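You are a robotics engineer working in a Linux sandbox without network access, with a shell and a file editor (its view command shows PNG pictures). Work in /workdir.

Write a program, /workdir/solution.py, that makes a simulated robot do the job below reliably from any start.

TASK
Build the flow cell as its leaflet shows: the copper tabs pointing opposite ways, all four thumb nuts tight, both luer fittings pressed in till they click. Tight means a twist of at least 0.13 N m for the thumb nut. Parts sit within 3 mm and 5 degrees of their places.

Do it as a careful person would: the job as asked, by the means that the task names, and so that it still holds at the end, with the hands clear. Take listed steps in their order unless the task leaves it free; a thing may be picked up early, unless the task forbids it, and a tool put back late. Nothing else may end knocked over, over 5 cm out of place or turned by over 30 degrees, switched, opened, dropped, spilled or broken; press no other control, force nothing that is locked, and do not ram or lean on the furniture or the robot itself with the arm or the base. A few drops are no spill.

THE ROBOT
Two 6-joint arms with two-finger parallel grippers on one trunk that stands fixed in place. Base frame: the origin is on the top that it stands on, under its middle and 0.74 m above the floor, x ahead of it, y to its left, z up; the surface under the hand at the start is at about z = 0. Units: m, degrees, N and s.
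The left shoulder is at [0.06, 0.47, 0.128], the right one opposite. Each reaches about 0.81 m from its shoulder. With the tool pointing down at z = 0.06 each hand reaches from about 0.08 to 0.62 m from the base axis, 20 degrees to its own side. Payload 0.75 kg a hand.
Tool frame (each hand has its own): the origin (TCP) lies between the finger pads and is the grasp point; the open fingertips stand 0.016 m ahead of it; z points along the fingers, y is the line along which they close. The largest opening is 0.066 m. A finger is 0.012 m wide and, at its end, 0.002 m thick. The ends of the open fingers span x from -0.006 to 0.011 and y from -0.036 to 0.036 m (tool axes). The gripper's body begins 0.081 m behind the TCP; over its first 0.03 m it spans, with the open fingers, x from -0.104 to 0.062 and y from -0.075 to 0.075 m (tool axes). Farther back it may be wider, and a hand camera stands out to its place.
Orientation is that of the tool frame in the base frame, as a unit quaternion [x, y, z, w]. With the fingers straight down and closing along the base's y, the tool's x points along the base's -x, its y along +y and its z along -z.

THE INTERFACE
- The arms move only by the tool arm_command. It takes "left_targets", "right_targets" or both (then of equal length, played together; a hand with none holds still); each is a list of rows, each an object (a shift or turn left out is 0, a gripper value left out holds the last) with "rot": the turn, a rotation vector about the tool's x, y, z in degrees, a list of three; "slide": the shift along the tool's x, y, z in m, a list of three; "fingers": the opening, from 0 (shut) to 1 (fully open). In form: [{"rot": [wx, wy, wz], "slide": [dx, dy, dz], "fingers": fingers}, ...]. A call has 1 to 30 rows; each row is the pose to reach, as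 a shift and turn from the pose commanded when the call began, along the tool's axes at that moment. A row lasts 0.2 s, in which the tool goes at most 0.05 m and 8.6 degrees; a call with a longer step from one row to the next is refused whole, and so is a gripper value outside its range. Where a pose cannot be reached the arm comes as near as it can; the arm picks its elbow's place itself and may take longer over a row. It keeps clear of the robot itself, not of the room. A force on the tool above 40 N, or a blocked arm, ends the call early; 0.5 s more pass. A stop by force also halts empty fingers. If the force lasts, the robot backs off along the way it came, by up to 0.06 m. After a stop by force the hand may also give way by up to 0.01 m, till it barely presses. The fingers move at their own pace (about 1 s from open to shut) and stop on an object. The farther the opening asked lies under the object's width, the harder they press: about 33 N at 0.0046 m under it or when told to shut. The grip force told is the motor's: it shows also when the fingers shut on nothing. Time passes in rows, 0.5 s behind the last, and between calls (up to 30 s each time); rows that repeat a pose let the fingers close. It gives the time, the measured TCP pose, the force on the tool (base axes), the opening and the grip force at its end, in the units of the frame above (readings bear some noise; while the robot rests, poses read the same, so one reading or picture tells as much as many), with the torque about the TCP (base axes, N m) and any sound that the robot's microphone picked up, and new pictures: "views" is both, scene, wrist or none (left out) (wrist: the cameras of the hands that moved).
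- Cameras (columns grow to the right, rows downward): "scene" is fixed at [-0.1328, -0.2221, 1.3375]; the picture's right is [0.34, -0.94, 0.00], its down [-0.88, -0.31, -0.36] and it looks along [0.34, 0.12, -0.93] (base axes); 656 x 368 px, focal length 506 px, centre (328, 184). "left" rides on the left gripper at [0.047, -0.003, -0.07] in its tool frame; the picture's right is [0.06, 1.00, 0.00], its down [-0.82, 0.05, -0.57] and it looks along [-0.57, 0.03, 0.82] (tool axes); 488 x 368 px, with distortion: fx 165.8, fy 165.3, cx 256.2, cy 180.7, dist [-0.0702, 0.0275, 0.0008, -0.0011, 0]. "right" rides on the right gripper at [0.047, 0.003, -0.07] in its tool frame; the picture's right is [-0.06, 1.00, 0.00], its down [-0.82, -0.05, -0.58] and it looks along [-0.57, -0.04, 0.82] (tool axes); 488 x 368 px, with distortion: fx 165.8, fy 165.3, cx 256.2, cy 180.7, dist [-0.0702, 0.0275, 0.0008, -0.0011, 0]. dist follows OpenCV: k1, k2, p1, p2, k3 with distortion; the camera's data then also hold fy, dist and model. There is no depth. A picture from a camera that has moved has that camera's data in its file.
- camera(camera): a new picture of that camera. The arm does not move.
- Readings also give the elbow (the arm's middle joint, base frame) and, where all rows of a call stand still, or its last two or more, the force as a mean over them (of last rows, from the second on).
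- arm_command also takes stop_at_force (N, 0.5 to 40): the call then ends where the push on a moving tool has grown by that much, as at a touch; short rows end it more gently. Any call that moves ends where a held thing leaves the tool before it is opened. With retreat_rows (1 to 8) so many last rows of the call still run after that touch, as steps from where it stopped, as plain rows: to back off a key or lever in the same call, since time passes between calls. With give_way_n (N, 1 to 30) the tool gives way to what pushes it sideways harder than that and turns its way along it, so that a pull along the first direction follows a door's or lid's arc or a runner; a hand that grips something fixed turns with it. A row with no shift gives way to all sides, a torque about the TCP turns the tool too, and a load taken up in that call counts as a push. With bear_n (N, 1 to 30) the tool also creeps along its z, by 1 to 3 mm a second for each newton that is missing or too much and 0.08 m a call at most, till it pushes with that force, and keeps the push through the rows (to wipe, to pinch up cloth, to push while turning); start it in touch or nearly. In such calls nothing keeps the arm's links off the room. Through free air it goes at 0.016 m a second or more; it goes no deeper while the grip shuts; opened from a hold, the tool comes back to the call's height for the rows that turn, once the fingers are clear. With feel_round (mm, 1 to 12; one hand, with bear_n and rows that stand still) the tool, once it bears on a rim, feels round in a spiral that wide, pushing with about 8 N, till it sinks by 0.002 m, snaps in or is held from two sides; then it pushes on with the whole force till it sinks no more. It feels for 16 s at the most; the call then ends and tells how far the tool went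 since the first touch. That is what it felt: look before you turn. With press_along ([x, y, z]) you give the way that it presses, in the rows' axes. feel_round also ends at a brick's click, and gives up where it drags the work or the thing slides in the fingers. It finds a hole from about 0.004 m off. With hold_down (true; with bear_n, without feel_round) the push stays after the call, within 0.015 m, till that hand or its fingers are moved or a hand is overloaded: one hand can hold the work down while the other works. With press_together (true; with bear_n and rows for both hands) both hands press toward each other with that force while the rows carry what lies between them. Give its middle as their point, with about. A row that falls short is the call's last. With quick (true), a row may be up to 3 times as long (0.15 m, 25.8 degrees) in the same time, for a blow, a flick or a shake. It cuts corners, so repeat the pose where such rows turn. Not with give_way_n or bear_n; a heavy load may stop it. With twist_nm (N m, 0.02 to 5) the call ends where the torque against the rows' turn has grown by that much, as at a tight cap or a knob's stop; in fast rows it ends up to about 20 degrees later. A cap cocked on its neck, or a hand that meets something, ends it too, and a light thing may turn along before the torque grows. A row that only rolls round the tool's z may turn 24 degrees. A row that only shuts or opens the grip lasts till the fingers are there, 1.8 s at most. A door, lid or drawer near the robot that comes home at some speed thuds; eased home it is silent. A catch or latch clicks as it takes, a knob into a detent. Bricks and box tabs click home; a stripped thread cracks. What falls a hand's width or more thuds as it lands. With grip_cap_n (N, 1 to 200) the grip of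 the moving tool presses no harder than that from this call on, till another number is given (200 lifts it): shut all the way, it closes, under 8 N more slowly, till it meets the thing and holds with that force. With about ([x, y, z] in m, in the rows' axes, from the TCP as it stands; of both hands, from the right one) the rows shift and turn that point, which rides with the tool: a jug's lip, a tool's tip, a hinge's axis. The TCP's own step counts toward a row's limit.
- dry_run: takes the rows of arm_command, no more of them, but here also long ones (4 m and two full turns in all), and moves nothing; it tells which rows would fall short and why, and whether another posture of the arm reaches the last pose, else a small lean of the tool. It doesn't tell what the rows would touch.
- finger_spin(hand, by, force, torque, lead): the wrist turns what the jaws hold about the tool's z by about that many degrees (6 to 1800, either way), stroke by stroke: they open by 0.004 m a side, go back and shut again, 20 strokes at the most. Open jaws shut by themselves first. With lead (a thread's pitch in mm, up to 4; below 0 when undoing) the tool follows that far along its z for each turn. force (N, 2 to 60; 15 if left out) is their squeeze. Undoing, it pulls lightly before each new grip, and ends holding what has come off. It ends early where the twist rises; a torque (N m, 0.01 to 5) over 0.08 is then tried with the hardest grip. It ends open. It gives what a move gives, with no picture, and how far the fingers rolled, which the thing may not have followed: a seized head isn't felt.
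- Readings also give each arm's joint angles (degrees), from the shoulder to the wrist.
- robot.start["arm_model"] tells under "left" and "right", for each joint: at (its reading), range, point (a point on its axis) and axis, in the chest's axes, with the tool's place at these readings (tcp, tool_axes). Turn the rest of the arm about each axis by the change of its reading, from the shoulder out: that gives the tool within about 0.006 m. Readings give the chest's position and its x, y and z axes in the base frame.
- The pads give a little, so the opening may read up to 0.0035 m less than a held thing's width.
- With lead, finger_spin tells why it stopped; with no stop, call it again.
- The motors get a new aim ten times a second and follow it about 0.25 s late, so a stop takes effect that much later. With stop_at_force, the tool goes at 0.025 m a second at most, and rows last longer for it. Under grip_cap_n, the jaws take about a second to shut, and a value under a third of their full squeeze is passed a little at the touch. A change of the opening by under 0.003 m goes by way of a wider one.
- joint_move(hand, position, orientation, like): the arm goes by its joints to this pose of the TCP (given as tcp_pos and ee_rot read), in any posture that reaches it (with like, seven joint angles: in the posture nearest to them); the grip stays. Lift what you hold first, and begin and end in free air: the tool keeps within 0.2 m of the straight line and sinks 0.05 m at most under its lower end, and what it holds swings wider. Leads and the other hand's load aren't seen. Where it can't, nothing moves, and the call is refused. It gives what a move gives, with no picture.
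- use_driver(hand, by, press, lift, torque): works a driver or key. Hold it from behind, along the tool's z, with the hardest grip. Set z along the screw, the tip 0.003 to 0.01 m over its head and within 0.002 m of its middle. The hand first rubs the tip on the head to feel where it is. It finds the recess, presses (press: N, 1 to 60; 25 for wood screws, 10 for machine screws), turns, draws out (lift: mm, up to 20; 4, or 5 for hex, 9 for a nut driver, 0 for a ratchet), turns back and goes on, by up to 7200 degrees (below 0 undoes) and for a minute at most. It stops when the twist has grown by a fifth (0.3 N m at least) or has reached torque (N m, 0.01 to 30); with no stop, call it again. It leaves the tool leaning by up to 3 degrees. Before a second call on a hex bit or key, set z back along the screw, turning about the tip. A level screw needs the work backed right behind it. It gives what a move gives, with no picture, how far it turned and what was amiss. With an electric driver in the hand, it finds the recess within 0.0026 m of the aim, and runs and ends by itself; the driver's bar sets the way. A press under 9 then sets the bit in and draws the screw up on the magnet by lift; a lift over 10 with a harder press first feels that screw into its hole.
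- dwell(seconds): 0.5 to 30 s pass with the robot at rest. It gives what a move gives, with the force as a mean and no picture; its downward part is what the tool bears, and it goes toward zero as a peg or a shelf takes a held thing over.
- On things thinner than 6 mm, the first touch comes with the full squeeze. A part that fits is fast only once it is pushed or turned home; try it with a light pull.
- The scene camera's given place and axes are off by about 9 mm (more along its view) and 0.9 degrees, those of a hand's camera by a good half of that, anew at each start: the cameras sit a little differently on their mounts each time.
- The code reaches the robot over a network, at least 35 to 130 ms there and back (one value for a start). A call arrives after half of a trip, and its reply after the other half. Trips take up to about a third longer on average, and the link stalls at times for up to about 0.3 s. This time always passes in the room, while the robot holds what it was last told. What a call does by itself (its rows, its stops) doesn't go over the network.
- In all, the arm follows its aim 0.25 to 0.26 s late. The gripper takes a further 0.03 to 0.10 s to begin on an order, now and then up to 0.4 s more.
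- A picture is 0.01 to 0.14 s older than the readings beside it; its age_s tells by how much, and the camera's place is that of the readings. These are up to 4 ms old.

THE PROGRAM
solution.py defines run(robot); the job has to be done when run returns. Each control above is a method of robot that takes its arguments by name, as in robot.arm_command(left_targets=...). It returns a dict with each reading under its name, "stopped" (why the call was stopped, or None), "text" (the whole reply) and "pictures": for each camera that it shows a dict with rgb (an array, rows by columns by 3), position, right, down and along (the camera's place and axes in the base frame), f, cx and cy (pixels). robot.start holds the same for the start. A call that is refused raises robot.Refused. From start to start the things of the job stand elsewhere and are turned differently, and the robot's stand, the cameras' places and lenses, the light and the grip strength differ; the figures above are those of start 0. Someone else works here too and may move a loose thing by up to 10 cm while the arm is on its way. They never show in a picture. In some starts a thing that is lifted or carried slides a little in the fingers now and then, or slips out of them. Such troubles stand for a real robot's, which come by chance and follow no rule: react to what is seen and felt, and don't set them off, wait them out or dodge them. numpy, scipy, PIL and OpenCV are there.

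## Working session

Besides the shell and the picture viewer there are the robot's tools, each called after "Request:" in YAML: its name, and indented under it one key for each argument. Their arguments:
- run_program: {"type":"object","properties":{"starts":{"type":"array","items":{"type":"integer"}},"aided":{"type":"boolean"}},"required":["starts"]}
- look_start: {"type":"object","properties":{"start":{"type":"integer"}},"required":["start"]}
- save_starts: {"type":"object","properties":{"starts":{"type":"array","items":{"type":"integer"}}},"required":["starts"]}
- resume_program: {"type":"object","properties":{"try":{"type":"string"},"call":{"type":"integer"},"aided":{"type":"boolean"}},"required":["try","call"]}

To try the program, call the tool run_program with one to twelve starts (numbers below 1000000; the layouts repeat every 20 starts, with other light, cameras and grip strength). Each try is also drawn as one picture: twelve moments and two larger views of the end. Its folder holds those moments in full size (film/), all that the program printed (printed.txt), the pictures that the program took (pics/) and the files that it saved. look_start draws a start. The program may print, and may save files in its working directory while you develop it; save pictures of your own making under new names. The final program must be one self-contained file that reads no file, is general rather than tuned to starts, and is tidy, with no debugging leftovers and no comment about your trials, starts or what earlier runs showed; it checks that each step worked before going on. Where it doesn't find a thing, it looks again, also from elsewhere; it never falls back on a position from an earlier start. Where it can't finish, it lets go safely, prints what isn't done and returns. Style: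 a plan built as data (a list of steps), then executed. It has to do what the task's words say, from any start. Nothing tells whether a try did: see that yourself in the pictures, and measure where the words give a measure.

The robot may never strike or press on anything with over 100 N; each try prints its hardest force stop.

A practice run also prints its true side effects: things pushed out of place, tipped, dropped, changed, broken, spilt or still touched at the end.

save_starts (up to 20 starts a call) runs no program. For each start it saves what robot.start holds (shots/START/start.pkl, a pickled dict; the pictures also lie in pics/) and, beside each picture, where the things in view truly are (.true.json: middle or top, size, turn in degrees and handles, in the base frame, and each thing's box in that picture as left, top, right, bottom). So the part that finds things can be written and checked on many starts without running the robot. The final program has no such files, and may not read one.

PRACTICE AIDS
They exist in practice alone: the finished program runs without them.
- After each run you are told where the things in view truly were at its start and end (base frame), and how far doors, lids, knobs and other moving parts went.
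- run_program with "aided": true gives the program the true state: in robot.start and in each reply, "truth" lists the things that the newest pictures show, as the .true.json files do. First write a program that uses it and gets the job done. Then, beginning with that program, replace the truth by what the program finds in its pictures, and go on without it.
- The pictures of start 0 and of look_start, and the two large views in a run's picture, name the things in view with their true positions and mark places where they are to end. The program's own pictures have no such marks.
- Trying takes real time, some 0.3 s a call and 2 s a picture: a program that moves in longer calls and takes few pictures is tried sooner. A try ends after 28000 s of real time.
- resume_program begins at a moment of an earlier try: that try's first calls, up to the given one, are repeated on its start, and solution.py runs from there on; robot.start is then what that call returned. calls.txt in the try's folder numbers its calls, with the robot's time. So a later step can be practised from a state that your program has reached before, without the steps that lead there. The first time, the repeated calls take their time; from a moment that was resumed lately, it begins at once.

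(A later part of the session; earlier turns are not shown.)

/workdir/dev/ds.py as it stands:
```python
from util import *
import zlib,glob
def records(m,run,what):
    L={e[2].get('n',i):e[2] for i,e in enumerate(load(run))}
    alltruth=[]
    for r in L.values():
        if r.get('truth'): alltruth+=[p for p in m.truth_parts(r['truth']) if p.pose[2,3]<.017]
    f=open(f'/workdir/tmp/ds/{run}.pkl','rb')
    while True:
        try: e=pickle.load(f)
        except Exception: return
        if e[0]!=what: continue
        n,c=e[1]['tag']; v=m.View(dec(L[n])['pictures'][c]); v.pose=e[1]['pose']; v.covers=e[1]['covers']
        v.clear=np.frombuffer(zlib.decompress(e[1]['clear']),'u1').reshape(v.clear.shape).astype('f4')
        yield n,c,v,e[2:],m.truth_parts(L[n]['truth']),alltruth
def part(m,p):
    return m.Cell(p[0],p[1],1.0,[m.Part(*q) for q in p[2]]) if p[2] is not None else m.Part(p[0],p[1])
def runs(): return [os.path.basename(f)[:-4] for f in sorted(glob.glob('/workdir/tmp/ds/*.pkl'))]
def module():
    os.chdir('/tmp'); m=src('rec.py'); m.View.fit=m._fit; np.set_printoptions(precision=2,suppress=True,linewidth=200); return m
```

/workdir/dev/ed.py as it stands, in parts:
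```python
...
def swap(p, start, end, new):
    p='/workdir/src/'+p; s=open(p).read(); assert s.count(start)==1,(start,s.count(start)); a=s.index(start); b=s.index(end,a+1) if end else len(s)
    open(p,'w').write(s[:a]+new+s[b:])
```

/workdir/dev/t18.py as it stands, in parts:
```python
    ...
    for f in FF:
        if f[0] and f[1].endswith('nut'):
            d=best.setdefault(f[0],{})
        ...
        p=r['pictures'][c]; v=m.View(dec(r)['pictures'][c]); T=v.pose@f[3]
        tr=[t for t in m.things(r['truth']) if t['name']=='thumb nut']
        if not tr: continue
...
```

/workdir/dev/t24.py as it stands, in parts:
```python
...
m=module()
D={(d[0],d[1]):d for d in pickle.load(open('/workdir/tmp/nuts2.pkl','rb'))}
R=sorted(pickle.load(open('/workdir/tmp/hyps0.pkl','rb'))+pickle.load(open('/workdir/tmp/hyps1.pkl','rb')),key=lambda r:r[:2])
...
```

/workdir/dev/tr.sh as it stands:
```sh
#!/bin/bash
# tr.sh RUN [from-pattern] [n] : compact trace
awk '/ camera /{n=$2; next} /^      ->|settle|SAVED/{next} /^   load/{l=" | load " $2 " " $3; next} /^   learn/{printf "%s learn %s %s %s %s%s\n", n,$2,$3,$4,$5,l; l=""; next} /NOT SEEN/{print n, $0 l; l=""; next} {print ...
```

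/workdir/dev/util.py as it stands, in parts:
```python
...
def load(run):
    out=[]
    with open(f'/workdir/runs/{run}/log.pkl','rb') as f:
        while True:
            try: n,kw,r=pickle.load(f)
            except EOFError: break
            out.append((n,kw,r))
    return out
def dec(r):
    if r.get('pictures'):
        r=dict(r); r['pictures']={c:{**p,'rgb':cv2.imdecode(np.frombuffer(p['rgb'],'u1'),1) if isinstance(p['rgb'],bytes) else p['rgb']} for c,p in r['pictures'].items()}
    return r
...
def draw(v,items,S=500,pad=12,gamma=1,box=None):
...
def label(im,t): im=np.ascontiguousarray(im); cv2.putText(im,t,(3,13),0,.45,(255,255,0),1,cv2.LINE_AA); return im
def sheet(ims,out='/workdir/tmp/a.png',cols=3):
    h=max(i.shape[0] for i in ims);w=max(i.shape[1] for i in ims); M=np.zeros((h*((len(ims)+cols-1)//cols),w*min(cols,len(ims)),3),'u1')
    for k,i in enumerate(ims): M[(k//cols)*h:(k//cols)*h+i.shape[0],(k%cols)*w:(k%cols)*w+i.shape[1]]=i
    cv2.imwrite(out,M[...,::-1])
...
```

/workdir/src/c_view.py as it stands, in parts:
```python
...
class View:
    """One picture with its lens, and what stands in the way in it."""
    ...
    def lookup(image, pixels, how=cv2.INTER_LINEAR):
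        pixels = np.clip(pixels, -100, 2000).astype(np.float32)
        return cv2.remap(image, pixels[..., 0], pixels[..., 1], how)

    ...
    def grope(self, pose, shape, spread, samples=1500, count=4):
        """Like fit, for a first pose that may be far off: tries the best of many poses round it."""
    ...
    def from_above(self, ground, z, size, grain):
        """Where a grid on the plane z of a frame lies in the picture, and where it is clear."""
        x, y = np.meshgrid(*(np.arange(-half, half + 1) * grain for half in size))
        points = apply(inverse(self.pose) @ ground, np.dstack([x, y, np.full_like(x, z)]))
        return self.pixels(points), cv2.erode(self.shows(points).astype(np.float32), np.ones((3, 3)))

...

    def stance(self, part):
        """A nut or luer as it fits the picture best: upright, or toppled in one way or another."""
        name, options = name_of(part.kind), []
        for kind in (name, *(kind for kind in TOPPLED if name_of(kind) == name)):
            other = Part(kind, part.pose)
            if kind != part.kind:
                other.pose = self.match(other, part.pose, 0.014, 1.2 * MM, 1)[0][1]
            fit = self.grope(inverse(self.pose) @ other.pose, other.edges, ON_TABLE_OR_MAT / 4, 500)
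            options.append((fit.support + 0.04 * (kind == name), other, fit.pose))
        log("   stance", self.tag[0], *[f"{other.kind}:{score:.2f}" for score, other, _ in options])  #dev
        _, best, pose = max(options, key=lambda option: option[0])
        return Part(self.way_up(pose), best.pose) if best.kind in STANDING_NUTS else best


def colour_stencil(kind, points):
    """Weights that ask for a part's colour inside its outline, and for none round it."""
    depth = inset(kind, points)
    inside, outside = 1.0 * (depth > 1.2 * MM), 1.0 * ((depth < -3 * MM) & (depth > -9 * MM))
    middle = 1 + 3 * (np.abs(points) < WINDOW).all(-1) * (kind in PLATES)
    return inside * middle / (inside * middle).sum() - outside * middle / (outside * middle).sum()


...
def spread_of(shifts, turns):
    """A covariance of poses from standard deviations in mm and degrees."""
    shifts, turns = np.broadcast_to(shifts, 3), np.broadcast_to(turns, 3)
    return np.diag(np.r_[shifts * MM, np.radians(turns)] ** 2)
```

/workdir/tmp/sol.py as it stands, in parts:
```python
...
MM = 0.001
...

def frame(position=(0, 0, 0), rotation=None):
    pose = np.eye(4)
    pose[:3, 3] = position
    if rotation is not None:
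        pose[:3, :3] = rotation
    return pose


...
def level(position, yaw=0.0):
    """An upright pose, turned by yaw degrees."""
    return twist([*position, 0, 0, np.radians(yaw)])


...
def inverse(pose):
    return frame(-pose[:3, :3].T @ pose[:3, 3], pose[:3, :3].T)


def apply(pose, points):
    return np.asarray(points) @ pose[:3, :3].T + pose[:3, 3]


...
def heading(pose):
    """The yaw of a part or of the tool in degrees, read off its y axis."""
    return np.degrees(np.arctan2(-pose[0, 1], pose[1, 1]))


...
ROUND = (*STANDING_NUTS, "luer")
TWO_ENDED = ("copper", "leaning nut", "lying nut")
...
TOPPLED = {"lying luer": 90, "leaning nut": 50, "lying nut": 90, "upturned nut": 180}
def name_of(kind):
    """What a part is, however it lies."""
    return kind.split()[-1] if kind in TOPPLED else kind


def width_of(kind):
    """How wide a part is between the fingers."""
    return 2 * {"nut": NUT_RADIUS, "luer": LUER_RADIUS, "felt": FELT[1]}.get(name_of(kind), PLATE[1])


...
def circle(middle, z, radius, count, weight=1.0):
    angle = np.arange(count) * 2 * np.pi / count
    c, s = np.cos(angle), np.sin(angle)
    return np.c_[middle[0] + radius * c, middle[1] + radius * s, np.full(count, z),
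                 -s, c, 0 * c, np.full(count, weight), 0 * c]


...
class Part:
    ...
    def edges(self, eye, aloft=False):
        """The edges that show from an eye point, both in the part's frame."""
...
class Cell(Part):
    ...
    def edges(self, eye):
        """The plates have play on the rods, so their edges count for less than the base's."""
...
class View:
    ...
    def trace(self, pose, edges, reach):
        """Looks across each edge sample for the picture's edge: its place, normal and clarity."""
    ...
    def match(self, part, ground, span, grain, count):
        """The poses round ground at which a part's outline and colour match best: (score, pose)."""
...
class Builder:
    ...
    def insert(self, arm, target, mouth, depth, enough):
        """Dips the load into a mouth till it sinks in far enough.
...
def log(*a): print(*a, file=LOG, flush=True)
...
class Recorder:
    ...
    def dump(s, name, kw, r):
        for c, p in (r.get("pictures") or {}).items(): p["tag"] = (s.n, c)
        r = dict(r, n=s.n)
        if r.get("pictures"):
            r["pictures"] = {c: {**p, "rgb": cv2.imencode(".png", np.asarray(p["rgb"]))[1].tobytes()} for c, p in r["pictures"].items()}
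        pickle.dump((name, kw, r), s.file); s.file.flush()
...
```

View /workdir/tmp/a.png

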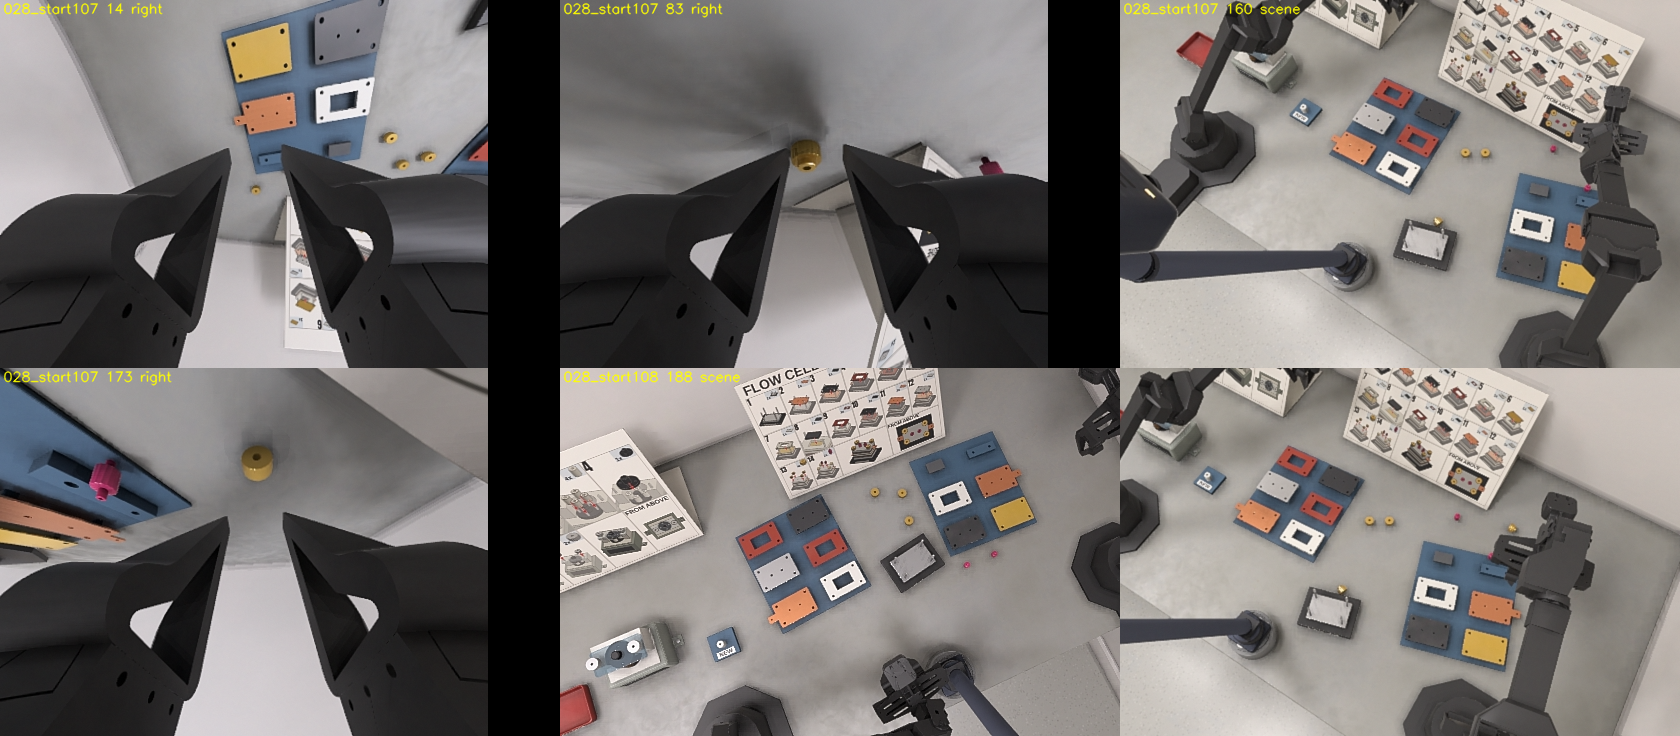

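```bash
cd /workdir && grep -c "out of reach" runs/02[678]*/trace.txt | tr '\n' ' ' | sed 's/runs.//g; s/.trace.txt//g'; echo; grep -E "out of reach|limit" runs/028_start107/trace.txt | cut -c1-260 | head -24; cd dev; python3 - <<'E'
from ds import *
m=module()
for name,kw,r in load('028_start107'):
    if r.get('n') in (147,148,149,150,151,152,153,154,155,156,157,158,159,161,162) and name=='arm_command':
        s='left' if 'left_targets' in kw else 'right'
        print(r['n'],s,len(kw[s+'_targets']),r[s+'_tcp_pos'],r[s+'_joint angles'],r[s+'_wrist_force'])
E
```

```text
026_start60:0 026_start63:0 026_start69:0 026_start72:0 027_start103:0 027_start61:0 027_start62:0 027_start64:0 027_start65:0 027_start66:3 027_start67:0 027_start68:0 027_start70:0 027_start74:0 027_start75:0 027_start83:11 028_start101:0 028_start104:0 028_start105:0 028_start106:0 028_start107:28 028_start108:2 
   # 11 arm_command left hand out of reach, approached as far as the arm can: row 1 (row 1: joint 3, 5 at its end (1 is at the shoulder); short by 0.033 m and 1.0 degrees)
   # 13 arm_command left hand out of reach, approached as far as the arm can: row 1 (row 1: the arm is stretched; short by 0.038 m and 1.0 degrees)
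   # 18 arm_command left hand out of reach, approached as far as the arm can: row 1 (row 1: the arm is stretched; short by 0.048 m and 1.0 degrees)
   # 20 arm_command left hand out of reach, approached as far as the arm can: row 1 (row 1: the arm is stretched; short by 0.046 m and 1.0 degrees)
   # 37 arm_command left hand out of reach, approached as far as the arm can: row 1 (row 1: the arm is stretched; short by 0.042 m and 1.0 degrees)
   # 39 arm_command left hand out of reach, approached as far as the arm can: row 1 (row 1: the arm is stretched; short by 0.041 m and 1.0 degrees)
   # 42 arm_command left hand out of reach, approached as far as the arm can: row 1 (row 1: the arm is stretched; short by 0.046 m and 1.0 degrees)
   # 53 arm_command right hand out of reach, approached as far as the arm can: row 9 (row 9: the arm can't take that pose from this posture; short by 0.011 m and 8.0 degrees)
   # 59 arm_command left hand out of reach, approached as far as the arm can: row 1 (row 1: the arm is stretched; short by 0.044 m and 1.0 degrees)
   # 61 arm_command left hand out of reach, approached as far as the arm can: row 1 (row 1: the arm is stretched; short by 0.045 m and 1.0 degrees)
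   # 64 arm_command left hand out of reach, approached as far as the arm can: row 1 (row 1: the arm is stretched; short by 0.045 m and 1.0 degrees)
   # 94 arm_command left hand out of reach, approached as far as the arm can: row 1 (row 1: the arm is stretched; short by 0.045 m and 1.0 degrees)
   # 114 arm_command left hand out of reach, approached as far as the arm can: row 1 (row 1: the arm is stretched; short by 0.046 m and 1.0 degrees)
   # 134 arm_command left hand out of reach, approached as far as the arm can: row 1 (row 1: the arm is stretched; short by 0.044 m and 1.0 degrees)
   # 145 arm_command right hand out of reach, approached as far as the arm can: row 8 (row 8: the arm can't take that pose from this posture; short by 0.008 m and 7.0 degrees)
   # 148 arm_command right hand out of reach, approached as far as the arm can: row 1 (row 1: the arm can't take that pose from this posture; short by 0.002 m and 6.0 degrees)
   # 150 arm_command right hand out of reach, approached as far as the arm can: row 1 (row 1: the arm can't take that pose from this posture; short by 0.006 m and 7.0 degrees)
   # 151 arm_command left hand out of reach, approached as far as the arm can: row 1 (row 1: the arm is stretched; short by 0.046 m and 1.0 degrees)
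   # 153 arm_command left hand out of reach, approached as far as the arm can: row 1 (row 1: the arm is stretched; short by 0.044 m and 1.0 degrees)
   # 154 arm_command right hand out of reach, approached as far as the arm can: row 1 (row 1: the arm can't take that pose from this posture; short by 0.033 m and 6.0 degrees)
   # 158 arm_command right hand out of reach, approached as far as the arm can: row 4 (row 4: joint 6 at its end (1 is at the shoulder); short by 0.012 m and 2.0 degrees)
   # 162 arm_command stopped in row 11 (right hand): the force on the tool passed its limit at 40 N (the readings are from after the stop); the commanded pose is now the measured one
   # 167 arm_command left hand out of reach, approached as far as the arm can: row 1 (row 1: the arm is stretched; short by 0.045 m and 1.0 degrees)
   # 179 arm_command stopped in row 7 (right hand): the force on the tool passed its limit at 51 N (the readings are from after the stop); the commanded pose is now the measured one
148 right 10 [0.513, -0.4368, 0.0658] [5.5, 7.8, 0.0, 126.1, -52.2, 3.9, 56.6] [3.3, 0.5, -2.0]
150 right 18 [0.513, -0.4363, 0.0659] [5.5, 7.7, 0.0, 126.1, -51.2, 3.7, 55.6] [4.7, 0.0, -2.4]
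151 left 16 [0.4804, 0.176, 0.2589] [34.7, 42.8, 0.0, 17.0, 0.9, 118.4, 29.2] [5.9, -4.2, 1.9]
153 left 16 [0.4805, 0.1759, 0.2584] [34.7, 42.8, 0.0, 17.2, 0.9, 118.3, 29.2] [-0.9, 1.1, -2.0]
154 right 20 [0.5147, -0.434, 0.0679] [5.4, 7.7, 0.0, 126.1, -53.0, 2.6, 56.9] [-3.3, -1.3, 1.6]
155 right 3 [0.4999, -0.4173, 0.0664] [9.0, 6.2, 0.0, 125.9, -31.5, 9.0, 35.3] [1.5, -0.5, -3.5]
158 right 20 [0.5794, -0.5368, 0.0556] [-5.3, 20.3, 0.0, 119.6, -163.6, 19.2, 175.3] [-5.5, 0.8, 2.8]
159 right 9 [0.5682, -0.3569, 0.066] [17.9, 19.3, 0.0, 105.4, -38.2, 23.0, 34.4] [-6.0, -2.4, -0.1]
162 right 20 [0.6421, -0.7119, 0.0342] [-17.8, 38.4, 0.0, 91.6, -119.8, 17.6, 138.6] [6.3, -2.5, -5.1]
```

```bash
cd /workdir && head -24 runs/028_start107/trace.txt | cut -c1-200; cd dev; python3 - <<'E'
from ds import *
m=module()
for name,kw,r in load('028_start107')[:22]:
    if name=='start': print(r['left_tcp_pos'],r['left_joint angles'],r['left_ee_rot']); print(r['arm_model']['left']['range'])
    if name=='arm_command' and 'left_targets' in kw:
        s='left'
        print(r['n'],s,len(kw[s+'_targets']),np.array(kw[s+'_targets'][0]['slide'])*1000,np.array(kw[s+'_targets'][0]['rot']),np.array(kw[s+'_targets'][-1]['slide'])*1000,r[s+'_tcp_pos'],r[s+'_joint angles'],r['clock'])
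        if r['n'] in (11,): print([l for l in r['text'].split('\n') if 'reach' in l])
E
```

```text
STEP calibrate right attempt 0 call 0
   # 3 camera right
   # 5 camera right
   mount 0 0.97
mount [ 46.3   3.4 -73.  -26.9 -28.6  90.7]
SAVED 5 clock 4.0 real 8 cpu 2 {'arm_command': (3, 2), 'camera': (2, 2)}
STEP calibrate left attempt 0 call 5
   # 6 arm_command stopped in row 14 (left hand): the arm was blocked; the commanded pose is now the measured one
   # 8 camera left
   # 10 camera left
   mount 0 0.99
mount [ 46.5  -1.  -74.7 -28.  -26.5  83.3]
SAVED 10 clock 12.1 real 16 cpu 4 {'arm_command': (6, 6), 'camera': (4, 4)}
STEP locate cell attempt 0 call 10
   # 11 arm_command left hand out of reach, approached as far as the arm can: row 1 (row 1: joint 3, 5 at its end (1 is at the shoulder); short by 0.033 m and 1.0 degrees)
   # 12 camera scene
   candidate cell 0.71 [ 151.  -133.     0.   103.6    0. ]
   # 13 arm_command left hand out of reach, approached as far as the arm can: row 1 (row 1: the arm is stretched; short by 0.038 m and 1.0 degrees)
   # 14 camera right
   # 16 camera right
   learn cell 0.98 0.75 innov [26.  20.3  3.2  1.8 -1.5  2.6] offs [-0.8  0.1  0.5 -2.4  0.   1. ] sd [0.2 0.1 0.6]
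      -> [ 143.  -121.    -1.   105.     0.1]
SAVED 16 clock 20.9 real 29 cpu 7 {'arm_command': (9, 10), 'camera': (7, 7)}
STEP drop_test 0 attempt 0 call 16
[0.3512, 0.0265, 0.213] [56.7, 50.9, 0.0, 10.9, 0.1, 119.5, 56.2] [0.004, 1.0, 0.01, -0.006]
[[-175.0, 175.0], [-104.0, 70.0], [0.0, 0.0], [2.0, 178.0], [-175.0, 175.0], [-105.0, 126.0], [-175.0, 175.0]]
6 left 14 [ 1.81 34.72  1.07] [-0.1   0.07  0.83] [ 50.61 401.76 -30.36] [0.4763, 0.1822, 0.2695] [34.4, 48.9, 0.0, 2.2, 0.8, 126.7, 29.0] 9.9
7 left 1 [0. 0. 0.] [0. 0. 0.] [0. 0. 0.] [0.4763, 0.1822, 0.2694] [34.4, 48.9, 0.0, 2.2, 0.8, 126.7, 29.0] 10.7
9 left 1 [0. 0. 0.] [0. 0. 0.] [0. 0. 0.] [0.4762, 0.1821, 0.2694] [34.4, 48.9, 0.0, 2.2, 0.9, 126.8, 29.0] 12.1
11 left 11 [20.19 26.73  4.15] [-0.2   0.43  0.71] [196.52 227.48   5.62] [0.4762, 0.1821, 0.2692] [34.4, 48.9, 0.0, 2.2, 0.9, 126.8, 29.0] 14.5
['left hand out of reach, approached as far as the arm can: row 1 (row 1: joint 3, 5 at its end (1 is at the shoulder); short by 0.033 m and 1.0 degrees)']
13 left 16 [-31.65 -28.32  -2.39] [ 0.18 -0.08 -0.66] [8.98 6.78 1.79] [0.4803, 0.1788, 0.2613] [34.4, 47.1, 0.0, 7.9, 0.9, 123.5, 29.0] 17.6
18 left 16 [-33.69 -29.9   -1.5 ] [ 0.1  -0.01 -0.65] [-0.01 -0.35 -0.  ] [0.4795, 0.1795, 0.2631] [34.4, 46.8, 0.0, 8.0, 0.9, 123.6, 29.0] 25.5
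20 left 16 [-33.36 -29.89  -1.71] [ 0.04 -0.05 -0.65] [-0.01 -0.33 -0.  ] [0.4806, 0.1788, 0.2615] [34.4, 46.7, 0.0, 8.6, 0.9, 123.1, 29.0] 31.3
```

```bash
cd /workdir/dev && python3 - <<'E'
import pickle,os,glob,numpy as np
out=[]
for run in sorted(os.listdir('/workdir/runs')):
    p=f'/workdir/runs/{run}/log.pkl'
    if run<'023' or not os.path.exists(p): continue
    n,kw,r=pickle.load(open(p,'rb'))
    out.append((int(run.split('start')[1])%20,int(run.split('start')[1]),r['left_joint angles'][3],r['right_joint angles'][3]))
for i in range(20):
    s=pickle.load(open(f'/workdir/shots/{i}/start.pkl','rb')); out.append((i,i,s['left_joint angles'][3],s['right_joint angles'][3]))
for l in range(20): print(l,[(o[1],o[2],o[3]) for o in sorted(out) if o[0]==l])
E
grep -l "blocked" ../runs/02[3-8]*/trace.txt; grep -h "blocked" ../runs/02[3-8]*/trace.txt | cut -c1-100
```

```text
0 [(0, 54.2, 79.4), (40, 59.0, 81.3), (60, 55.0, 76.3)]
1 [(1, 47.0, 86.6), (1, 106.5, 84.4), (41, 38.3, 70.6), (61, 60.5, 81.9), (101, 53.6, 82.0)]
2 [(2, 57.6, 84.7), (62, 56.7, 81.0)]
3 [(3, 70.2, 65.7), (43, 66.1, 70.1), (63, 61.8, 68.4), (83, 71.6, 78.7), (103, 60.6, 73.9)]
4 [(4, 54.4, 62.0), (24, 69.9, 72.1), (64, 69.6, 78.2), (104, 64.0, 69.8)]
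5 [(5, 84.8, 55.2), (65, 63.3, 63.4), (105, 71.9, 62.1)]
6 [(6, 78.4, 60.4), (46, 71.1, 66.1), (66, 73.5, 59.9), (106, 82.4, 57.8)]
7 [(7, 38.2, 83.9), (27, 41.3, 86.3), (47, 21.8, 85.7), (67, 39.4, 91.7), (107, 10.9, 89.2)]
8 [(8, 71.3, 62.5), (68, 77.7, 60.3), (108, 70.3, 68.2)]
9 [(9, 47.2, 81.8), (29, 51.1, 78.3), (49, 56.5, 85.0), (69, 61.6, 79.9)]
10 [(10, 81.8, 55.8), (30, 73.5, 44.0), (50, 72.2, 52.8), (70, 74.5, 61.2)]
11 [(11, 70.0, 78.2), (31, 76.0, 63.1)]
12 [(12, 28.6, 79.7), (52, 88.3, 89.7), (72, 99.3, 75.7)]
13 [(13, 62.9, 75.4), (33, 57.8, 68.9)]
14 [(14, 15.9, 81.9), (34, 31.2, 80.9), (54, 26.1, 88.9), (74, 91.6, 90.1)]
15 [(15, 31.8, 74.0), (35, 56.1, 93.1), (55, 52.2, 86.8), (75, 51.9, 77.2)]
16 [(16, 54.9, 71.0), (36, 38.3, 85.7), (56, 37.2, 82.0)]
17 [(17, 99.3, 81.1), (37, 99.3, 86.6), (57, 23.2, 91.8)]
18 [(18, 78.5, 71.3), (38, 63.8, 74.4)]
19 [(19, 48.0, 61.4), (59, 71.3, 72.4)]
../runs/027_start65/trace.txt
../runs/028_start107/trace.txt
   # 134 arm_command the right upper arm leant on something, up to 38 N|hardest press of base, trunk
   # 144 arm_command the right upper arm leant on something, up to 49 N|hardest press of base, trunk
   # 6 arm_command stopped in row 14 (left hand): the arm was blocked; the commanded pose is now the
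```

```bash
cd /workdir && grep -l "leant" runs/*/trace.txt; grep -n "leant" runs/027_start65/trace.txt | cut -c1-420; bash dev/tr.sh 027_start65 | grep -B14 -A14 "# 134" | cut -c1-150;  cd dev; python3 - <<'E'
from ds import *
for name,kw,r in load('027_start65'):
    if 128<=r.get('n')<=146 and name=='arm_command':
        s='left' if 'left_targets' in kw else 'right'
        print(r['n'],s,len(kw[s+'_targets']),r[s+'_tcp_pos'],r[s+'_joint angles'],r[s+'_elbow'],r[s+'_wrist_force'])
E
```

```text
runs/027_start65/trace.txt
runs/027_start66/trace.txt
229:   # 134 arm_command the right upper arm leant on something, up to 38 N|hardest press of base, trunk or arm so far: 38 N|stopped in row 12 (right hand): the arm was blocked (upper arm on something outside); the commanded pose is now the measured one
235:   # 136 arm_command the right upper arm leant on something, up to 14 N|hardest press of base, trunk or arm so far: 38 N
250:   # 144 arm_command the right upper arm leant on something, up to 49 N|hardest press of base, trunk or arm so far: 47 N|stopped in row 4 (right hand): the arm was blocked (upper arm on something outside); the commanded pose is now the measured one
255:   # 146 arm_command the right upper arm leant on something, up to 21 N|hardest press of base, trunk or arm so far: 47 N
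115 learn cell 1.0 0.13 innov | load 0.88 0.93
 miss [ 0.5 -0.1 -8.2 0.1 -0.3 -0. ] [0.6, 0.0, 1.2]
 down [-0.2 0.9 0.7 0. -0.1 -0. ] [-0.2, 0.3, 4.6]
STEP bed_down frame attempt 0 call 118
 CHECK frame 0.98 0.73 [-0.3 0.4 1.5 -1.1 1.9 -0.2]
 truth cell base [0.279, -0.025, 0.041] -17.0 0 [0.0, 0.082]
 truth flow frame [0.279, -0.025, 0.037] 163.0 0 [0.033, 0.041]
 pat 0.048 [ 0.8 -0.1 0.2] 8.4
 CHECK frame 0.96 0.73 [-0.5 0.5 1.6 -0.6 2.1 -0.3]
 truth cell base [0.279, -0.025, 0.041] -17.0 0 [0.0, 0.082]
 truth flow frame [0.279, -0.025, 0.037] 163.0 0 [0.033, 0.041]
STEP stack membrane attempt 0 call 131
 candidate membrane 0.81 [ 154. -331. 15. 86.1 0. ]
CHOICE membrane right 1.1 tilt 0 [ 154. -331. 15. 86.1 0. ] call 133
 # 134 arm_command the right upper arm leant on something, up to 38 N|hardest press of base, trunk or arm so far: 38 N|stopped in row 12 (right hand):
 spot membrane [ 154. -331. 15. 86.1 0. ] [(0.85, [154.0, -341.0, 87.0])]
135 learn membrane 0.97 1.0 innov
CHOICE membrane right 1.24 tilt 0 [ 153.8 -340. 15. 87.2 0.1] call 135
 # 136 arm_command the right upper arm leant on something, up to 14 N|hardest press of base, trunk or arm so far: 38 N
137 learn membrane 0.99 1.0 innov
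 # 138 arm_command hardest press of base, trunk or arm so far: 38 N
 # 139 arm_command hardest press of base, trunk or arm so far: 38 N
 # 140 arm_command hardest press of base, trunk or arm so far: 38 N
 at grip [ 0.6 0.8 -0.5 -0.1 -0.1 0.3] 2.2
 # 141 arm_command hardest press of base, trunk or arm so far: 38 N
 width 0.0569 33.2
 # 142 arm_command hardest press of base, trunk or arm so far: 38 N
 # 144 arm_command the right upper arm leant on something, up to 49 N|hardest press of base, trunk or arm so far: 47 N|stopped in row 4 (right hand): 
145 learn cell 0.82 1.0 innov | load 1.0 0.91
128 right 4 [0.283, -0.028, 0.0577] [62.9, 31.6, 0.0, 76.7, 0.7, 71.0, 84.0] [0.1523, -0.2834, 0.355] [-1.3, 0.5, 8.4]
129 right 3 [0.2836, -0.0274, 0.0721] [62.9, 31.2, 0.0, 74.7, 0.7, 73.8, 84.0] [0.1543, -0.284, 0.3536] [1.0, -0.1, -3.6]
130 right 6 [0.2841, -0.0266, 0.1361] [62.9, 28.6, 0.0, 66.6, 0.7, 84.1, 84.2] [0.1509, -0.2963, 0.3649] [0.7, 0.8, -3.1]
132 right 14 [0.3026, -0.4231, 0.2532] [9.0, -21.5, 0.0, 107.0, 2.4, 93.8, 2.4] [0.0071, -0.4783, 0.4287] [-0.5, -0.1, -3.2]
134 right 14 [0.1757, -0.3572, 0.1571] [41.6, -37.8, 0.0, 136.4, 2.2, 81.0, -28.9] [-0.041, -0.5621, 0.4031] [0.2, -1.4, -3.0]
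136 right 7 [0.1544, -0.3305, 0.0641] [54.7, -27.8, 0.0, 149.4, 1.2, 58.4, -29.1] [0.0118, -0.5437, 0.4205] [0.9, 1.2, 2.1]
138 right 11 [0.1541, -0.3304, 0.0448] [54.7, -24.8, 0.0, 151.9, 1.4, 52.7, -29.2] [0.019, -0.5302, 0.425] [1.6, 0.3, 1.9]
139 right 11 [0.152, -0.3328, 0.04] [55.4, -24.2, 0.0, 152.6, 0.8, 52.0, -28.4] [0.0218, -0.5258, 0.4265] [1.1, -0.9, 3.0]
140 right 5 [0.1524, -0.3337, 0.0247] [54.7, -21.7, 0.0, 154.6, 1.4, 47.0, -29.0] [0.0239, -0.5154, 0.4295] [-0.7, 1.8, 2.2]
141 right 1 [0.1523, -0.3339, 0.0244] [54.6, -21.6, 0.0, 154.6, 1.4, 47.0, -29.1] [0.0239, -0.5154, 0.4295] [0.6, -0.8, 2.4]
142 right 7 [0.1522, -0.3328, 0.0662] [54.5, -29.4, 0.0, 150.0, 1.5, 58.7, -29.1] [0.0054, -0.5475, 0.4183] [-0.9, 1.1, -3.2]
144 right 17 [0.1556, -0.3297, 0.1165] [54.5, -33.1, 0.0, 141.6, 1.1, 71.7, -29.1] [-0.0041, -0.5623, 0.4129] [4.3, 2.7, 0.1]
146 right 20 [0.2818, -0.0256, 0.0956] [62.8, 30.5, 0.0, 71.3, 1.9, 78.4, 84.1] [0.1528, -0.2865, 0.3574] [1.1, 0.4, 2.0]
```

```bash
cd /workdir && grep -n "leant" runs/027_start66/trace.txt | cut -c1-220 | head -5; cd dev; python3 - <<'E'
from ds import *
L=load('027_start65')
ims=[dec(r)['pictures']['scene']['rgb'] for n,kw,r in L if r.get('n')==133]
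ims.append(cv2.imread(sorted(glob.glob('/workdir/runs/027_start65/film/*.png'))[2])[...,::-1])
print(dec(L[0][2])['pictures']['scene']['position'])
sheet(ims,cols=2)
# how far back do the upper arms lean in all runs
for run in sorted(os.listdir('/workdir/runs')):
    if run<'025' or run>'028': continue
    J=[(r[s+'_joint angles'][1],s,r['n']) for n,kw,r in load(run) for s in ('left','right') if s+'_joint angles' in r]
    print(run[4:].replace('start',''),min(J)[0],min(J)[1][0],end=' | ')
E
```

```text
28:   # 19 arm_command the right forearm leant on something, up to 14 N
34:   # 21 arm_command the right forearm leant on something, up to 12 N
[-0.0558  0.1512  1.3573]
41 -23.3 r | 43 -33.2 r | 46 -22.3 l | 47 -34.3 r | 49 -22.7 r | 50 -23.1 l | 52 -31.7 r | 54 -38.3 r | 55 -31.2 r | 56 -25.0 l | 57 -40.1 r | 59 -33.7 r | 60 -30.6 r | 63 -37.5 r | 69 -22.6 l | 72 -31.1 r | 103 -32.7 r | 61 -33.3 r | 62 -29.1 r | 64 -29.8 l | 65 -39.7 l | 66 -21.8 r | 67 -40.0 r | 68 -27.3 r | 70 -25.5 l | 74 -43.2 r | 75 -29.6 r | 83 -37.2 l | 
```

View /workdir/tmp/a.png

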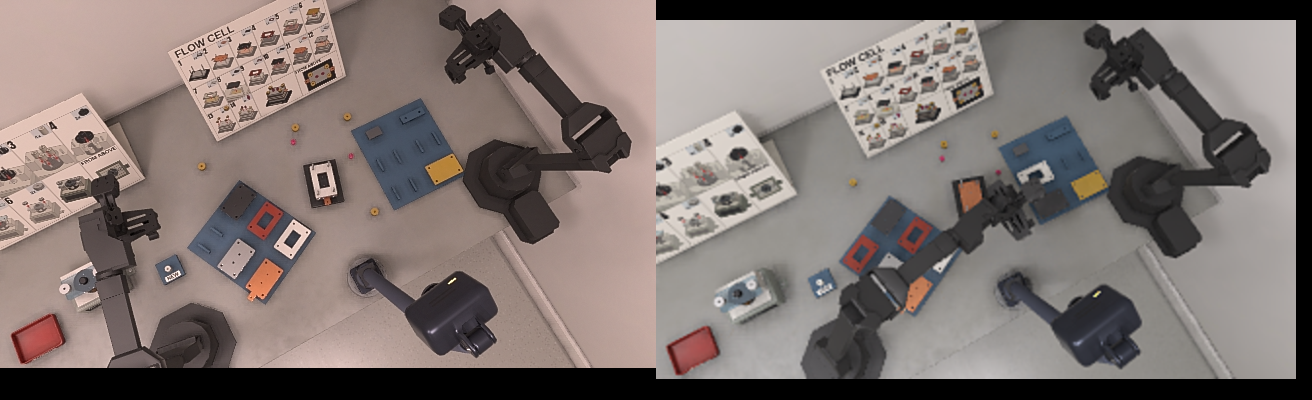

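```bash
cd /workdir && bash dev/tr.sh 027_start66 | sed -n 8,24p | cut -c1-170; cd dev; python3 - <<'E'
from ds import *
for run in sorted(os.listdir('/workdir/runs')):
    if run<'025' or run>'028': continue
    L=load(run); o=[]
    for s,sg in (('right',-1),('left',1)):
        X=[]
        for n,kw,r in L:
            if s+'_joint angles' in r:
                j=np.radians(r[s+'_joint angles']); t=np.array(r[s+'_tcp_pos'])
                X.append(.3*np.sin(-j[1])*np.sin(j[0]))
        o.append(int(max(X)*1000))
    print(run[9:],o,end=' | ')
print()
for name,kw,r in load('027_start66'):
    if 15<=r.get('n')<=23 and name=='arm_command':
        print(r['n'],list(kw)[0][:5],[(r[s+'_tcp_pos'],r[s+'_joint angles'][:2]) for s in ('right','left')],r['right_elbow'])
E
```

```text
 candidate cell 0.78 [367. -37. 0. 114.5 0. ]
14 learn cell 0.96 0.99 innov
STEP stack copper attempt 0 call 14
 candidate copper 0.78 [ 379. -349. 15. -82.1 0. ]
 candidate copper 0.74 [259. 233. 15. 88.4 0. ]
CHOICE copper right 2.05 tilt 35 [ 379. -349. 15. -82.1 0. ] call 16
 spot copper [ 379. -349. 15. -82.1 0. ] []
 # 19 arm_command the right forearm leant on something, up to 14 N
 spot copper [ 379. -349. 15. -82.1 0. ] [(0.6, [366.0, -349.0, -84.0])]
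20 learn copper 1.0 1.0 innov
CHOICE copper right 2.05 tilt 35 [ 365.2 -347. 15. -84.2 0. ] call 20
 # 21 arm_command the right forearm leant on something, up to 12 N
23 learn copper 1.0 0.88 innov
 at grip [-0.6 0.2 -0.1 0.3 0.2 -0.2] 6.7
 width 0.0573 32.8
31 learn cell 0.79 0.9 innov | load 0.9 0.89
33 learn cell 0.86 0.23 innov | load 0.88 0.89
41 [108, 106] | 43 [109, 148] | 46 [44, 18] | 47 [119, 17] | 49 [102, 105] | 50 [58, 71] | 52 [143, 56] | 54 [112, 16] | 55 [59, 17] | 56 [121, 106] | 57 [189, 16] | 59 [120, 68] | 60 [130, 83] | 63 [94, 131] | 69 [87, 20] | 72 [136, 56] | 103 [89, 140] | 61 [52, 61] | 62 [126, 21] | 64 [109, 106] | 65 [133, 127] | 66 [44, 18] | 67 [192, 106] | 68 [101, 43] | 70 [106, 36] | 74 [143, 20] | 75 [106, 20] | 83 [114, 170] | 
15 right [([0.2997, -0.4219, 0.2511], [9.5, -21.8]), ([0.3054, 0.4256, 0.2472], [9.5, -20.8])] [0.0037, -0.4774, 0.4294]
17 right [([0.3922, -0.4345, 0.1386], [-13.6, 5.3]), ([0.305, 0.4262, 0.2472], [9.5, -20.9])] [0.1432, -0.4896, 0.4201]
19 right [([0.3985, -0.494, 0.1414], [-21.9, 9.5]), ([0.3049, 0.4263, 0.2472], [9.5, -20.9])] [0.159, -0.508, 0.4152]
21 right [([0.3711, -0.3497, 0.1113], [0.6, 0.6]), ([0.3048, 0.4263, 0.2473], [9.5, -20.9])] [0.1223, -0.47, 0.4276]
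22 right [([0.3669, -0.3487, 0.0658], [0.8, 5.7]), ([0.3048, 0.4263, 0.2473], [9.4, -20.9])] [0.1503, -0.4692, 0.4216]
```

```bash
cd /workdir && python3 - <<'E'
import re,glob,numpy as np,collections
S=collections.defaultdict(list)
for f in sorted(glob.glob('runs/02[567]*/trace.txt')):
    mode=None
    for l in open(f):
        if l.startswith('   spot'): mode='far'
        elif l.startswith('CHOICE') : mode='near'
        elif l.startswith(('   at grip','STEP')): mode=None
        m=re.match(r'   (learn|NOT SEEN) (nut|luer|lying luer) ([\d.]+)',l)
        if m and mode: S[m[2],mode].append(float(m[3]))
for k,v in S.items(): print(k,len(v),sorted(v)[:14],np.median(v))
E
```

```text
('nut', 'far') 111 [0.51, 0.6, 0.6, 0.64, 0.65, 0.65, 0.67, 0.67, 0.68, 0.68, 0.69, 0.7, 0.73, 0.74] 0.98
('nut', 'near') 100 [0.0, 0.0, 0.0, 0.01, 0.15, 0.2, 0.2, 0.25, 0.4, 0.5, 0.79, 0.82, 0.92, 0.95] 0.97
('luer', 'far') 45 [0.58, 0.64, 0.65, 0.66, 0.66, 0.67, 0.7, 0.71, 0.72, 0.73, 0.74, 0.75, 0.77, 0.78] 0.85
('luer', 'near') 43 [0.63, 0.64, 0.64, 0.72, 0.72, 0.75, 0.75, 0.78, 0.79, 0.79, 0.81, 0.81, 0.82, 0.83] 0.86
('lying luer', 'far') 6 [0.88, 0.93, 0.94, 0.97, 0.97, 0.99] 0.955
('lying luer', 'near') 10 [0.84, 0.85, 0.87, 0.89, 0.9, 0.91, 0.94, 0.96, 0.97, 0.99] 0.905
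```

```bash
cd /workdir/dev && cat > /tmp/e5.py <<'E'
import sys; sys.path.insert(0,'/workdir/dev')
from ed import *
swap('c_view.py','    def stance(self, part):','def colour_stencil','''    def blob(self, part):
        """The place on a nut's or luer's ground that lies under the middle of its colour."""
        ground, paint = level(part.pose[:3, 3]), self.paint(name_of(part.kind))
        grid = np.dstack(np.mgrid[-20:21, -20:21][::-1]) * MM
        for _ in range(4):
            pixels, clear = self.from_above(ground, width_of(part.kind) / 2, (20, 20), 1 * MM)
            weight = self.lookup(paint, pixels) * clear * (np.linalg.norm(grid, axis=2) < 20 * MM)
            ground = ground @ frame((*np.average(grid, (0, 1), weight + 1e-6), 0))
        return ground[:3, 3]

    def stances(self, part):
        """A nut or luer in each way that it may rest, scored by how well that fits the picture."""
        name, place, found = name_of(part.kind), self.blob(part), []
        for kind in (name, *(kind for kind in TOPPLED if name_of(kind) == name)):
            yaws = range(0, 360 if kind in TWO_ENDED else 180, 20)
            for other in [Part(kind, level(place, yaw)) for yaw in ((0,) if kind in ROUND else yaws)]:
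                pose = inverse(self.pose) @ other.pose
                if kind in ROUND:
                    fit = self.grope(pose, other.edges, spread_of((4, 4, 2), 0.3), 500)
                else:
                    fit = self.fit(pose, other.edges, spread_of(2, (0.3, 0.3, 8)), (2.5, 2, 1.5, 1.5))
                found.append(Part(kind, self.pose @ fit.pose, fit.support))
        return found


''')
E
python3 /tmp/e5.py; sed -e "s/f\[1\].endswith('nut')/f[1].endswith('luer')/; s/'thumb nut'/'luer fitting'/" t18.py > t18l.py; python3 t18l.py luers1.pkl 023 025 026 027; cat > t25.py <<'E'
from ds import *
import time
m=module(); MM=m.MM
D=[d for f in sys.argv[2:] for d in pickle.load(open('/workdir/tmp/'+f,'rb')) if d[8]<.17 and d[7]<.022]
R=[]; t=time.time()
for run,n,p,k,T,s,tilt,z,d in D[int(sys.argv[1])::2]:
    v=m.View({**p,'rgb':cv2.imdecode(np.frombuffer(p['rgb'],'u1'),1)})
    W=v.pose@T; H=v.stances(m.Part(m.name_of(k),m.level(W[:3,3]+(.004,-.003,0))))
    best={}
    for h in H: best[h.kind]=max(best.get(h.kind,0),h.score)
    R.append((run,n,tilt,best))
print((time.time()-t)/len(R)); pickle.dump(R,open(f'/workdir/tmp/hyps{sys.argv[1]}.pkl','wb'))
E
(python3 t25.py 0 luers1.pkl nuts2.pkl & python3 t25.py 1 luers1.pkl nuts2.pkl; wait); python3 - <<'E'
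import pickle,numpy as np,collections
R=sorted(pickle.load(open('/workdir/tmp/hyps0.pkl','rb'))+pickle.load(open('/workdir/tmp/hyps1.pkl','rb')),key=lambda r:r[:2])
G=collections.defaultdict(list)
for run,n,tilt,b in R:
    name='luer' if 'luer' in b else 'nut'
    k=name if tilt<20 else 'leaning nut' if tilt<70 else 'lying '+name if tilt<140 else 'upturned nut'
    st=('nut','upturned nut'); same=st if k in st else (k,)
    G[k].append((round(max(b[x] for x in same)-max(v for x,v in b.items() if x not in same),2),round(max(b[x] for x in same),2),run[-2:],n))
for k,v in G.items(): print(k,len(v),[tuple(float(y) if not isinstance(y,(str,int)) else y for y in x) for x in sorted(v)[:7]],np.median([x[0] for x in v]))
E
```

```text
355
Counter({(0, True): 192, (180, True): 56, (0, False): 52, (90, False): 33, (90, True): 10, (10, True): 4, (170, True): 3, (110, True): 2, (160, True): 2, (100, True): 1})
1.0565875877033581
1.078475879771369
luer 30 [(0.19, 0.81, '65', 981), (0.22, 0.73, '69', 1115), (0.23, 0.68, '74', 1048), (0.23, 0.72, '52', 996), (0.28, 0.77, '69', 1118), (0.28, 0.95, '68', 1380), (0.29, 0.71, '60', 898)] 0.36
lying luer 16 [(0.14, 0.86, '43', 876), (0.14, 0.89, '43', 926), (0.22, 0.9, '43', 821), (0.24, 0.93, '43', 816), (0.29, 0.91, '03', 1072), (0.29, 0.95, '43', 811), (0.31, 0.9, '63', 955)] 0.32
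nut 19 [(0.32, 0.96, '05', 226), (0.33, 0.93, '01', 124), (0.33, 0.97, '05', 36), (0.33, 0.98, '01', 194), (0.33, 0.99, '06', 20), (0.35, 0.98, '07', 24), (0.35, 1.0, '01', 122)] 0.37
lying nut 31 [(-0.2, 0.48, '01', 176), (-0.12, 0.55, '01', 141), (-0.12, 0.61, '06', 433), (-0.07, 0.52, '08', 341), (-0.03, 0.63, '08', 322), (-0.02, 0.65, '06', 451), (-0.0, 0.56, '04', 56)] 0.2
leaning nut 5 [(0.15, 0.99, '04', 245), (0.16, 0.88, '08', 142), (0.32, 0.93, '08', 127), (0.34, 0.93, '01', 157), (0.36, 1.0, '06', 39)] 0.32
upturned nut 10 [(0.07, 0.73, '07', 68), (0.07, 0.84, '04', 97), (0.16, 0.86, '07', 77), (0.19, 0.87, '05', 53), (0.19, 0.89, '07', 83), (0.23, 0.85, '07', 71), (0.28, 0.86, '04', 208)] 0.21000000000000002
```

```bash
cd /workdir/dev && cat > t26.py <<'E'
from ds import *
m=module(); MM=m.MM
D={(d[0][-2:],d[1]):d for d in pickle.load(open('/workdir/tmp/nuts2.pkl','rb'))}; ims=[]
for key in [('01',176),('01',141),('06',433),('08',322),('06',451),('04',56)]:
    run,n,p,k,T,s,tilt,z,d=D[key]; v=m.View({**p,'rgb':cv2.imdecode(np.frombuffer(p['rgb'],'u1'),1)})
    W=v.pose@T; part=m.Part('nut',m.level(W[:3,3]+(.004,-.003,0))); H=v.stances(part); b=max([h for h in H if h.kind=='lying nut'],key=lambda h:h.score)
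    c=v.pixels(m.apply(T,[(0,0,.008)]))[0]; r=int(v.focal[0]*.02/T[2,3])+2; box=(max(int(c[0]-r),0),max(int(c[1]-r),0),int(c[0]+r),int(c[1]+r))
    P=m.inverse(v.pose)@b.pose; B=m.inverse(v.pose)@m.level(v.blob(part))
    ims.append(label(draw(v,[(P,b.edges(m.inverse(P)[:3,3])),(B,m.circle((0,0),.0102,.001,8))],220,box=box),f'{key} {b.score:.2f} z{W[2,3]*1000:.0f}'))
    v.rgb=np.dstack([v.paint('nut')*255]*3).astype('u1'); ims.append(draw(v,[],220,box=box))
sheet(ims,cols=6)
E
python3 t26.py
```

```text
(no output)
```

View /workdir/tmp/a.png

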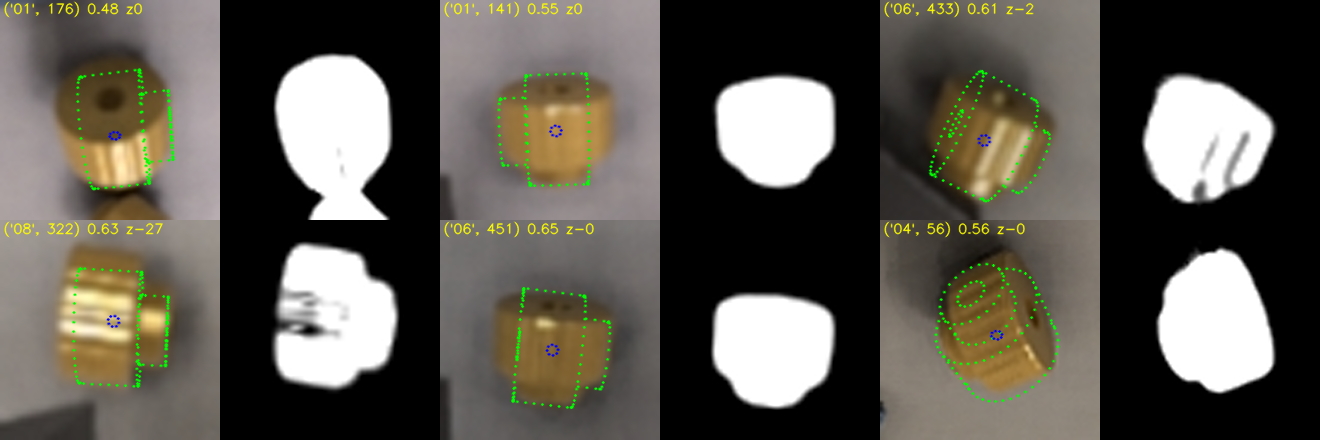

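```bash
cd /workdir/dev && sed -i 's/fit = self.fit(pose, other.edges, spread_of(2, (0.3, 0.3, 8)), (2.5, 2, 1.5, 1.5))/fit = self.fit(pose, other.edges, spread_of(3, (0.3, 0.3, 8)))/' ../src/c_view.py && cat > t27.py <<'E'
import pickle,numpy as np,collections
R=sorted(pickle.load(open('/workdir/tmp/hyps0.pkl','rb'))+pickle.load(open('/workdir/tmp/hyps1.pkl','rb')),key=lambda r:r[:2])
G=collections.defaultdict(list)
for run,n,tilt,b in R:
    name='luer' if 'luer' in b else 'nut'
    k=name if tilt<20 else 'leaning nut' if tilt<70 else 'lying '+name if tilt<140 else 'upturned nut'
    st=('nut','upturned nut'); same=st if k in st else (k,)
    G[k].append((round(max(b[x] for x in same)-max(v for x,v in b.items() if x not in same),2),round(max(b[x] for x in same),2),run[-2:],n))
for k,v in G.items(): print(k,len(v),[tuple(float(y) if not isinstance(y,(str,int)) else y for y in x) for x in sorted(v)[:6]],np.median([x[0] for x in v]))
E
(python3 t25.py 0 luers1.pkl nuts2.pkl & python3 t25.py 1 luers1.pkl nuts2.pkl; wait); python3 t27.py
```

```text
1.0272905566475607
1.086824996130807
luer 30 [(0.13, 0.73, '69', 1115), (0.16, 0.68, '74', 1048), (0.19, 0.72, '52', 996), (0.25, 0.77, '69', 1118), (0.25, 0.81, '65', 981), (0.26, 0.71, '60', 898)] 0.345
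lying luer 16 [(0.15, 0.9, '43', 926), (0.23, 0.95, '43', 876), (0.24, 0.92, '43', 821), (0.27, 0.95, '43', 816), (0.3, 0.92, '03', 1072), (0.31, 0.97, '43', 811)] 0.36
nut 19 [(0.24, 0.98, '05', 255), (0.26, 0.99, '06', 20), (0.3, 0.93, '01', 124), (0.3, 0.96, '06', 55), (0.3, 0.97, '06', 329), (0.3, 0.98, '07', 24)] 0.32
lying nut 31 [(-0.03, 0.64, '06', 451), (-0.02, 0.58, '04', 56), (-0.02, 0.58, '08', 341), (-0.01, 0.67, '08', 347), (-0.01, 0.69, '06', 433), (0.06, 0.8, '01', 70)] 0.21
leaning nut 5 [(0.16, 0.88, '08', 142), (0.16, 1.0, '04', 245), (0.31, 0.92, '08', 127), (0.36, 0.95, '01', 157), (0.41, 1.0, '06', 39)] 0.31
upturned nut 10 [(0.07, 0.73, '07', 68), (0.07, 0.86, '07', 77), (0.1, 0.84, '04', 97), (0.15, 0.85, '07', 71), (0.18, 0.87, '05', 53), (0.18, 0.89, '07', 83)] 0.18
```

```bash
cd /workdir/dev && cat > t26.py <<'E'
from ds import *
m=module(); MM=m.MM
D={(d[0][-2:],d[1]):d for d in pickle.load(open('/workdir/tmp/nuts2.pkl','rb'))}; ims=[]
for key in [('06',433),('08',347),('06',451),('04',56)]:
    run,n,p,k,T,s,tilt,z,d=D[key]; v=m.View({**p,'rgb':cv2.imdecode(np.frombuffer(p['rgb'],'u1'),1)})
    W=v.pose@T; part=m.Part('nut',m.level(W[:3,3]+(.004,-.003,0))); H=v.stances(part)
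    c=v.pixels(m.apply(T,[(0,0,.008)]))[0]; r=int(v.focal[0]*.018/T[2,3])+2; box=(max(int(c[0]-r),0),max(int(c[1]-r),0),int(c[0]+r),int(c[1]+r))
    for b in sorted([h for h in H if h.kind=='lying nut'],key=lambda h:-h.score)[:6]:
        P=m.inverse(v.pose)@b.pose
        ims.append(label(draw(v,[(P,b.edges(m.inverse(P)[:3,3]))],200,box=box),f'{key[1]} {b.score:.2f} y{m.heading(b.pose):.0f} z{b.pose[2,3]*1000:.0f}'))
sheet(ims,cols=6)
E
python3 t26.py
```

```text
(no output)
```

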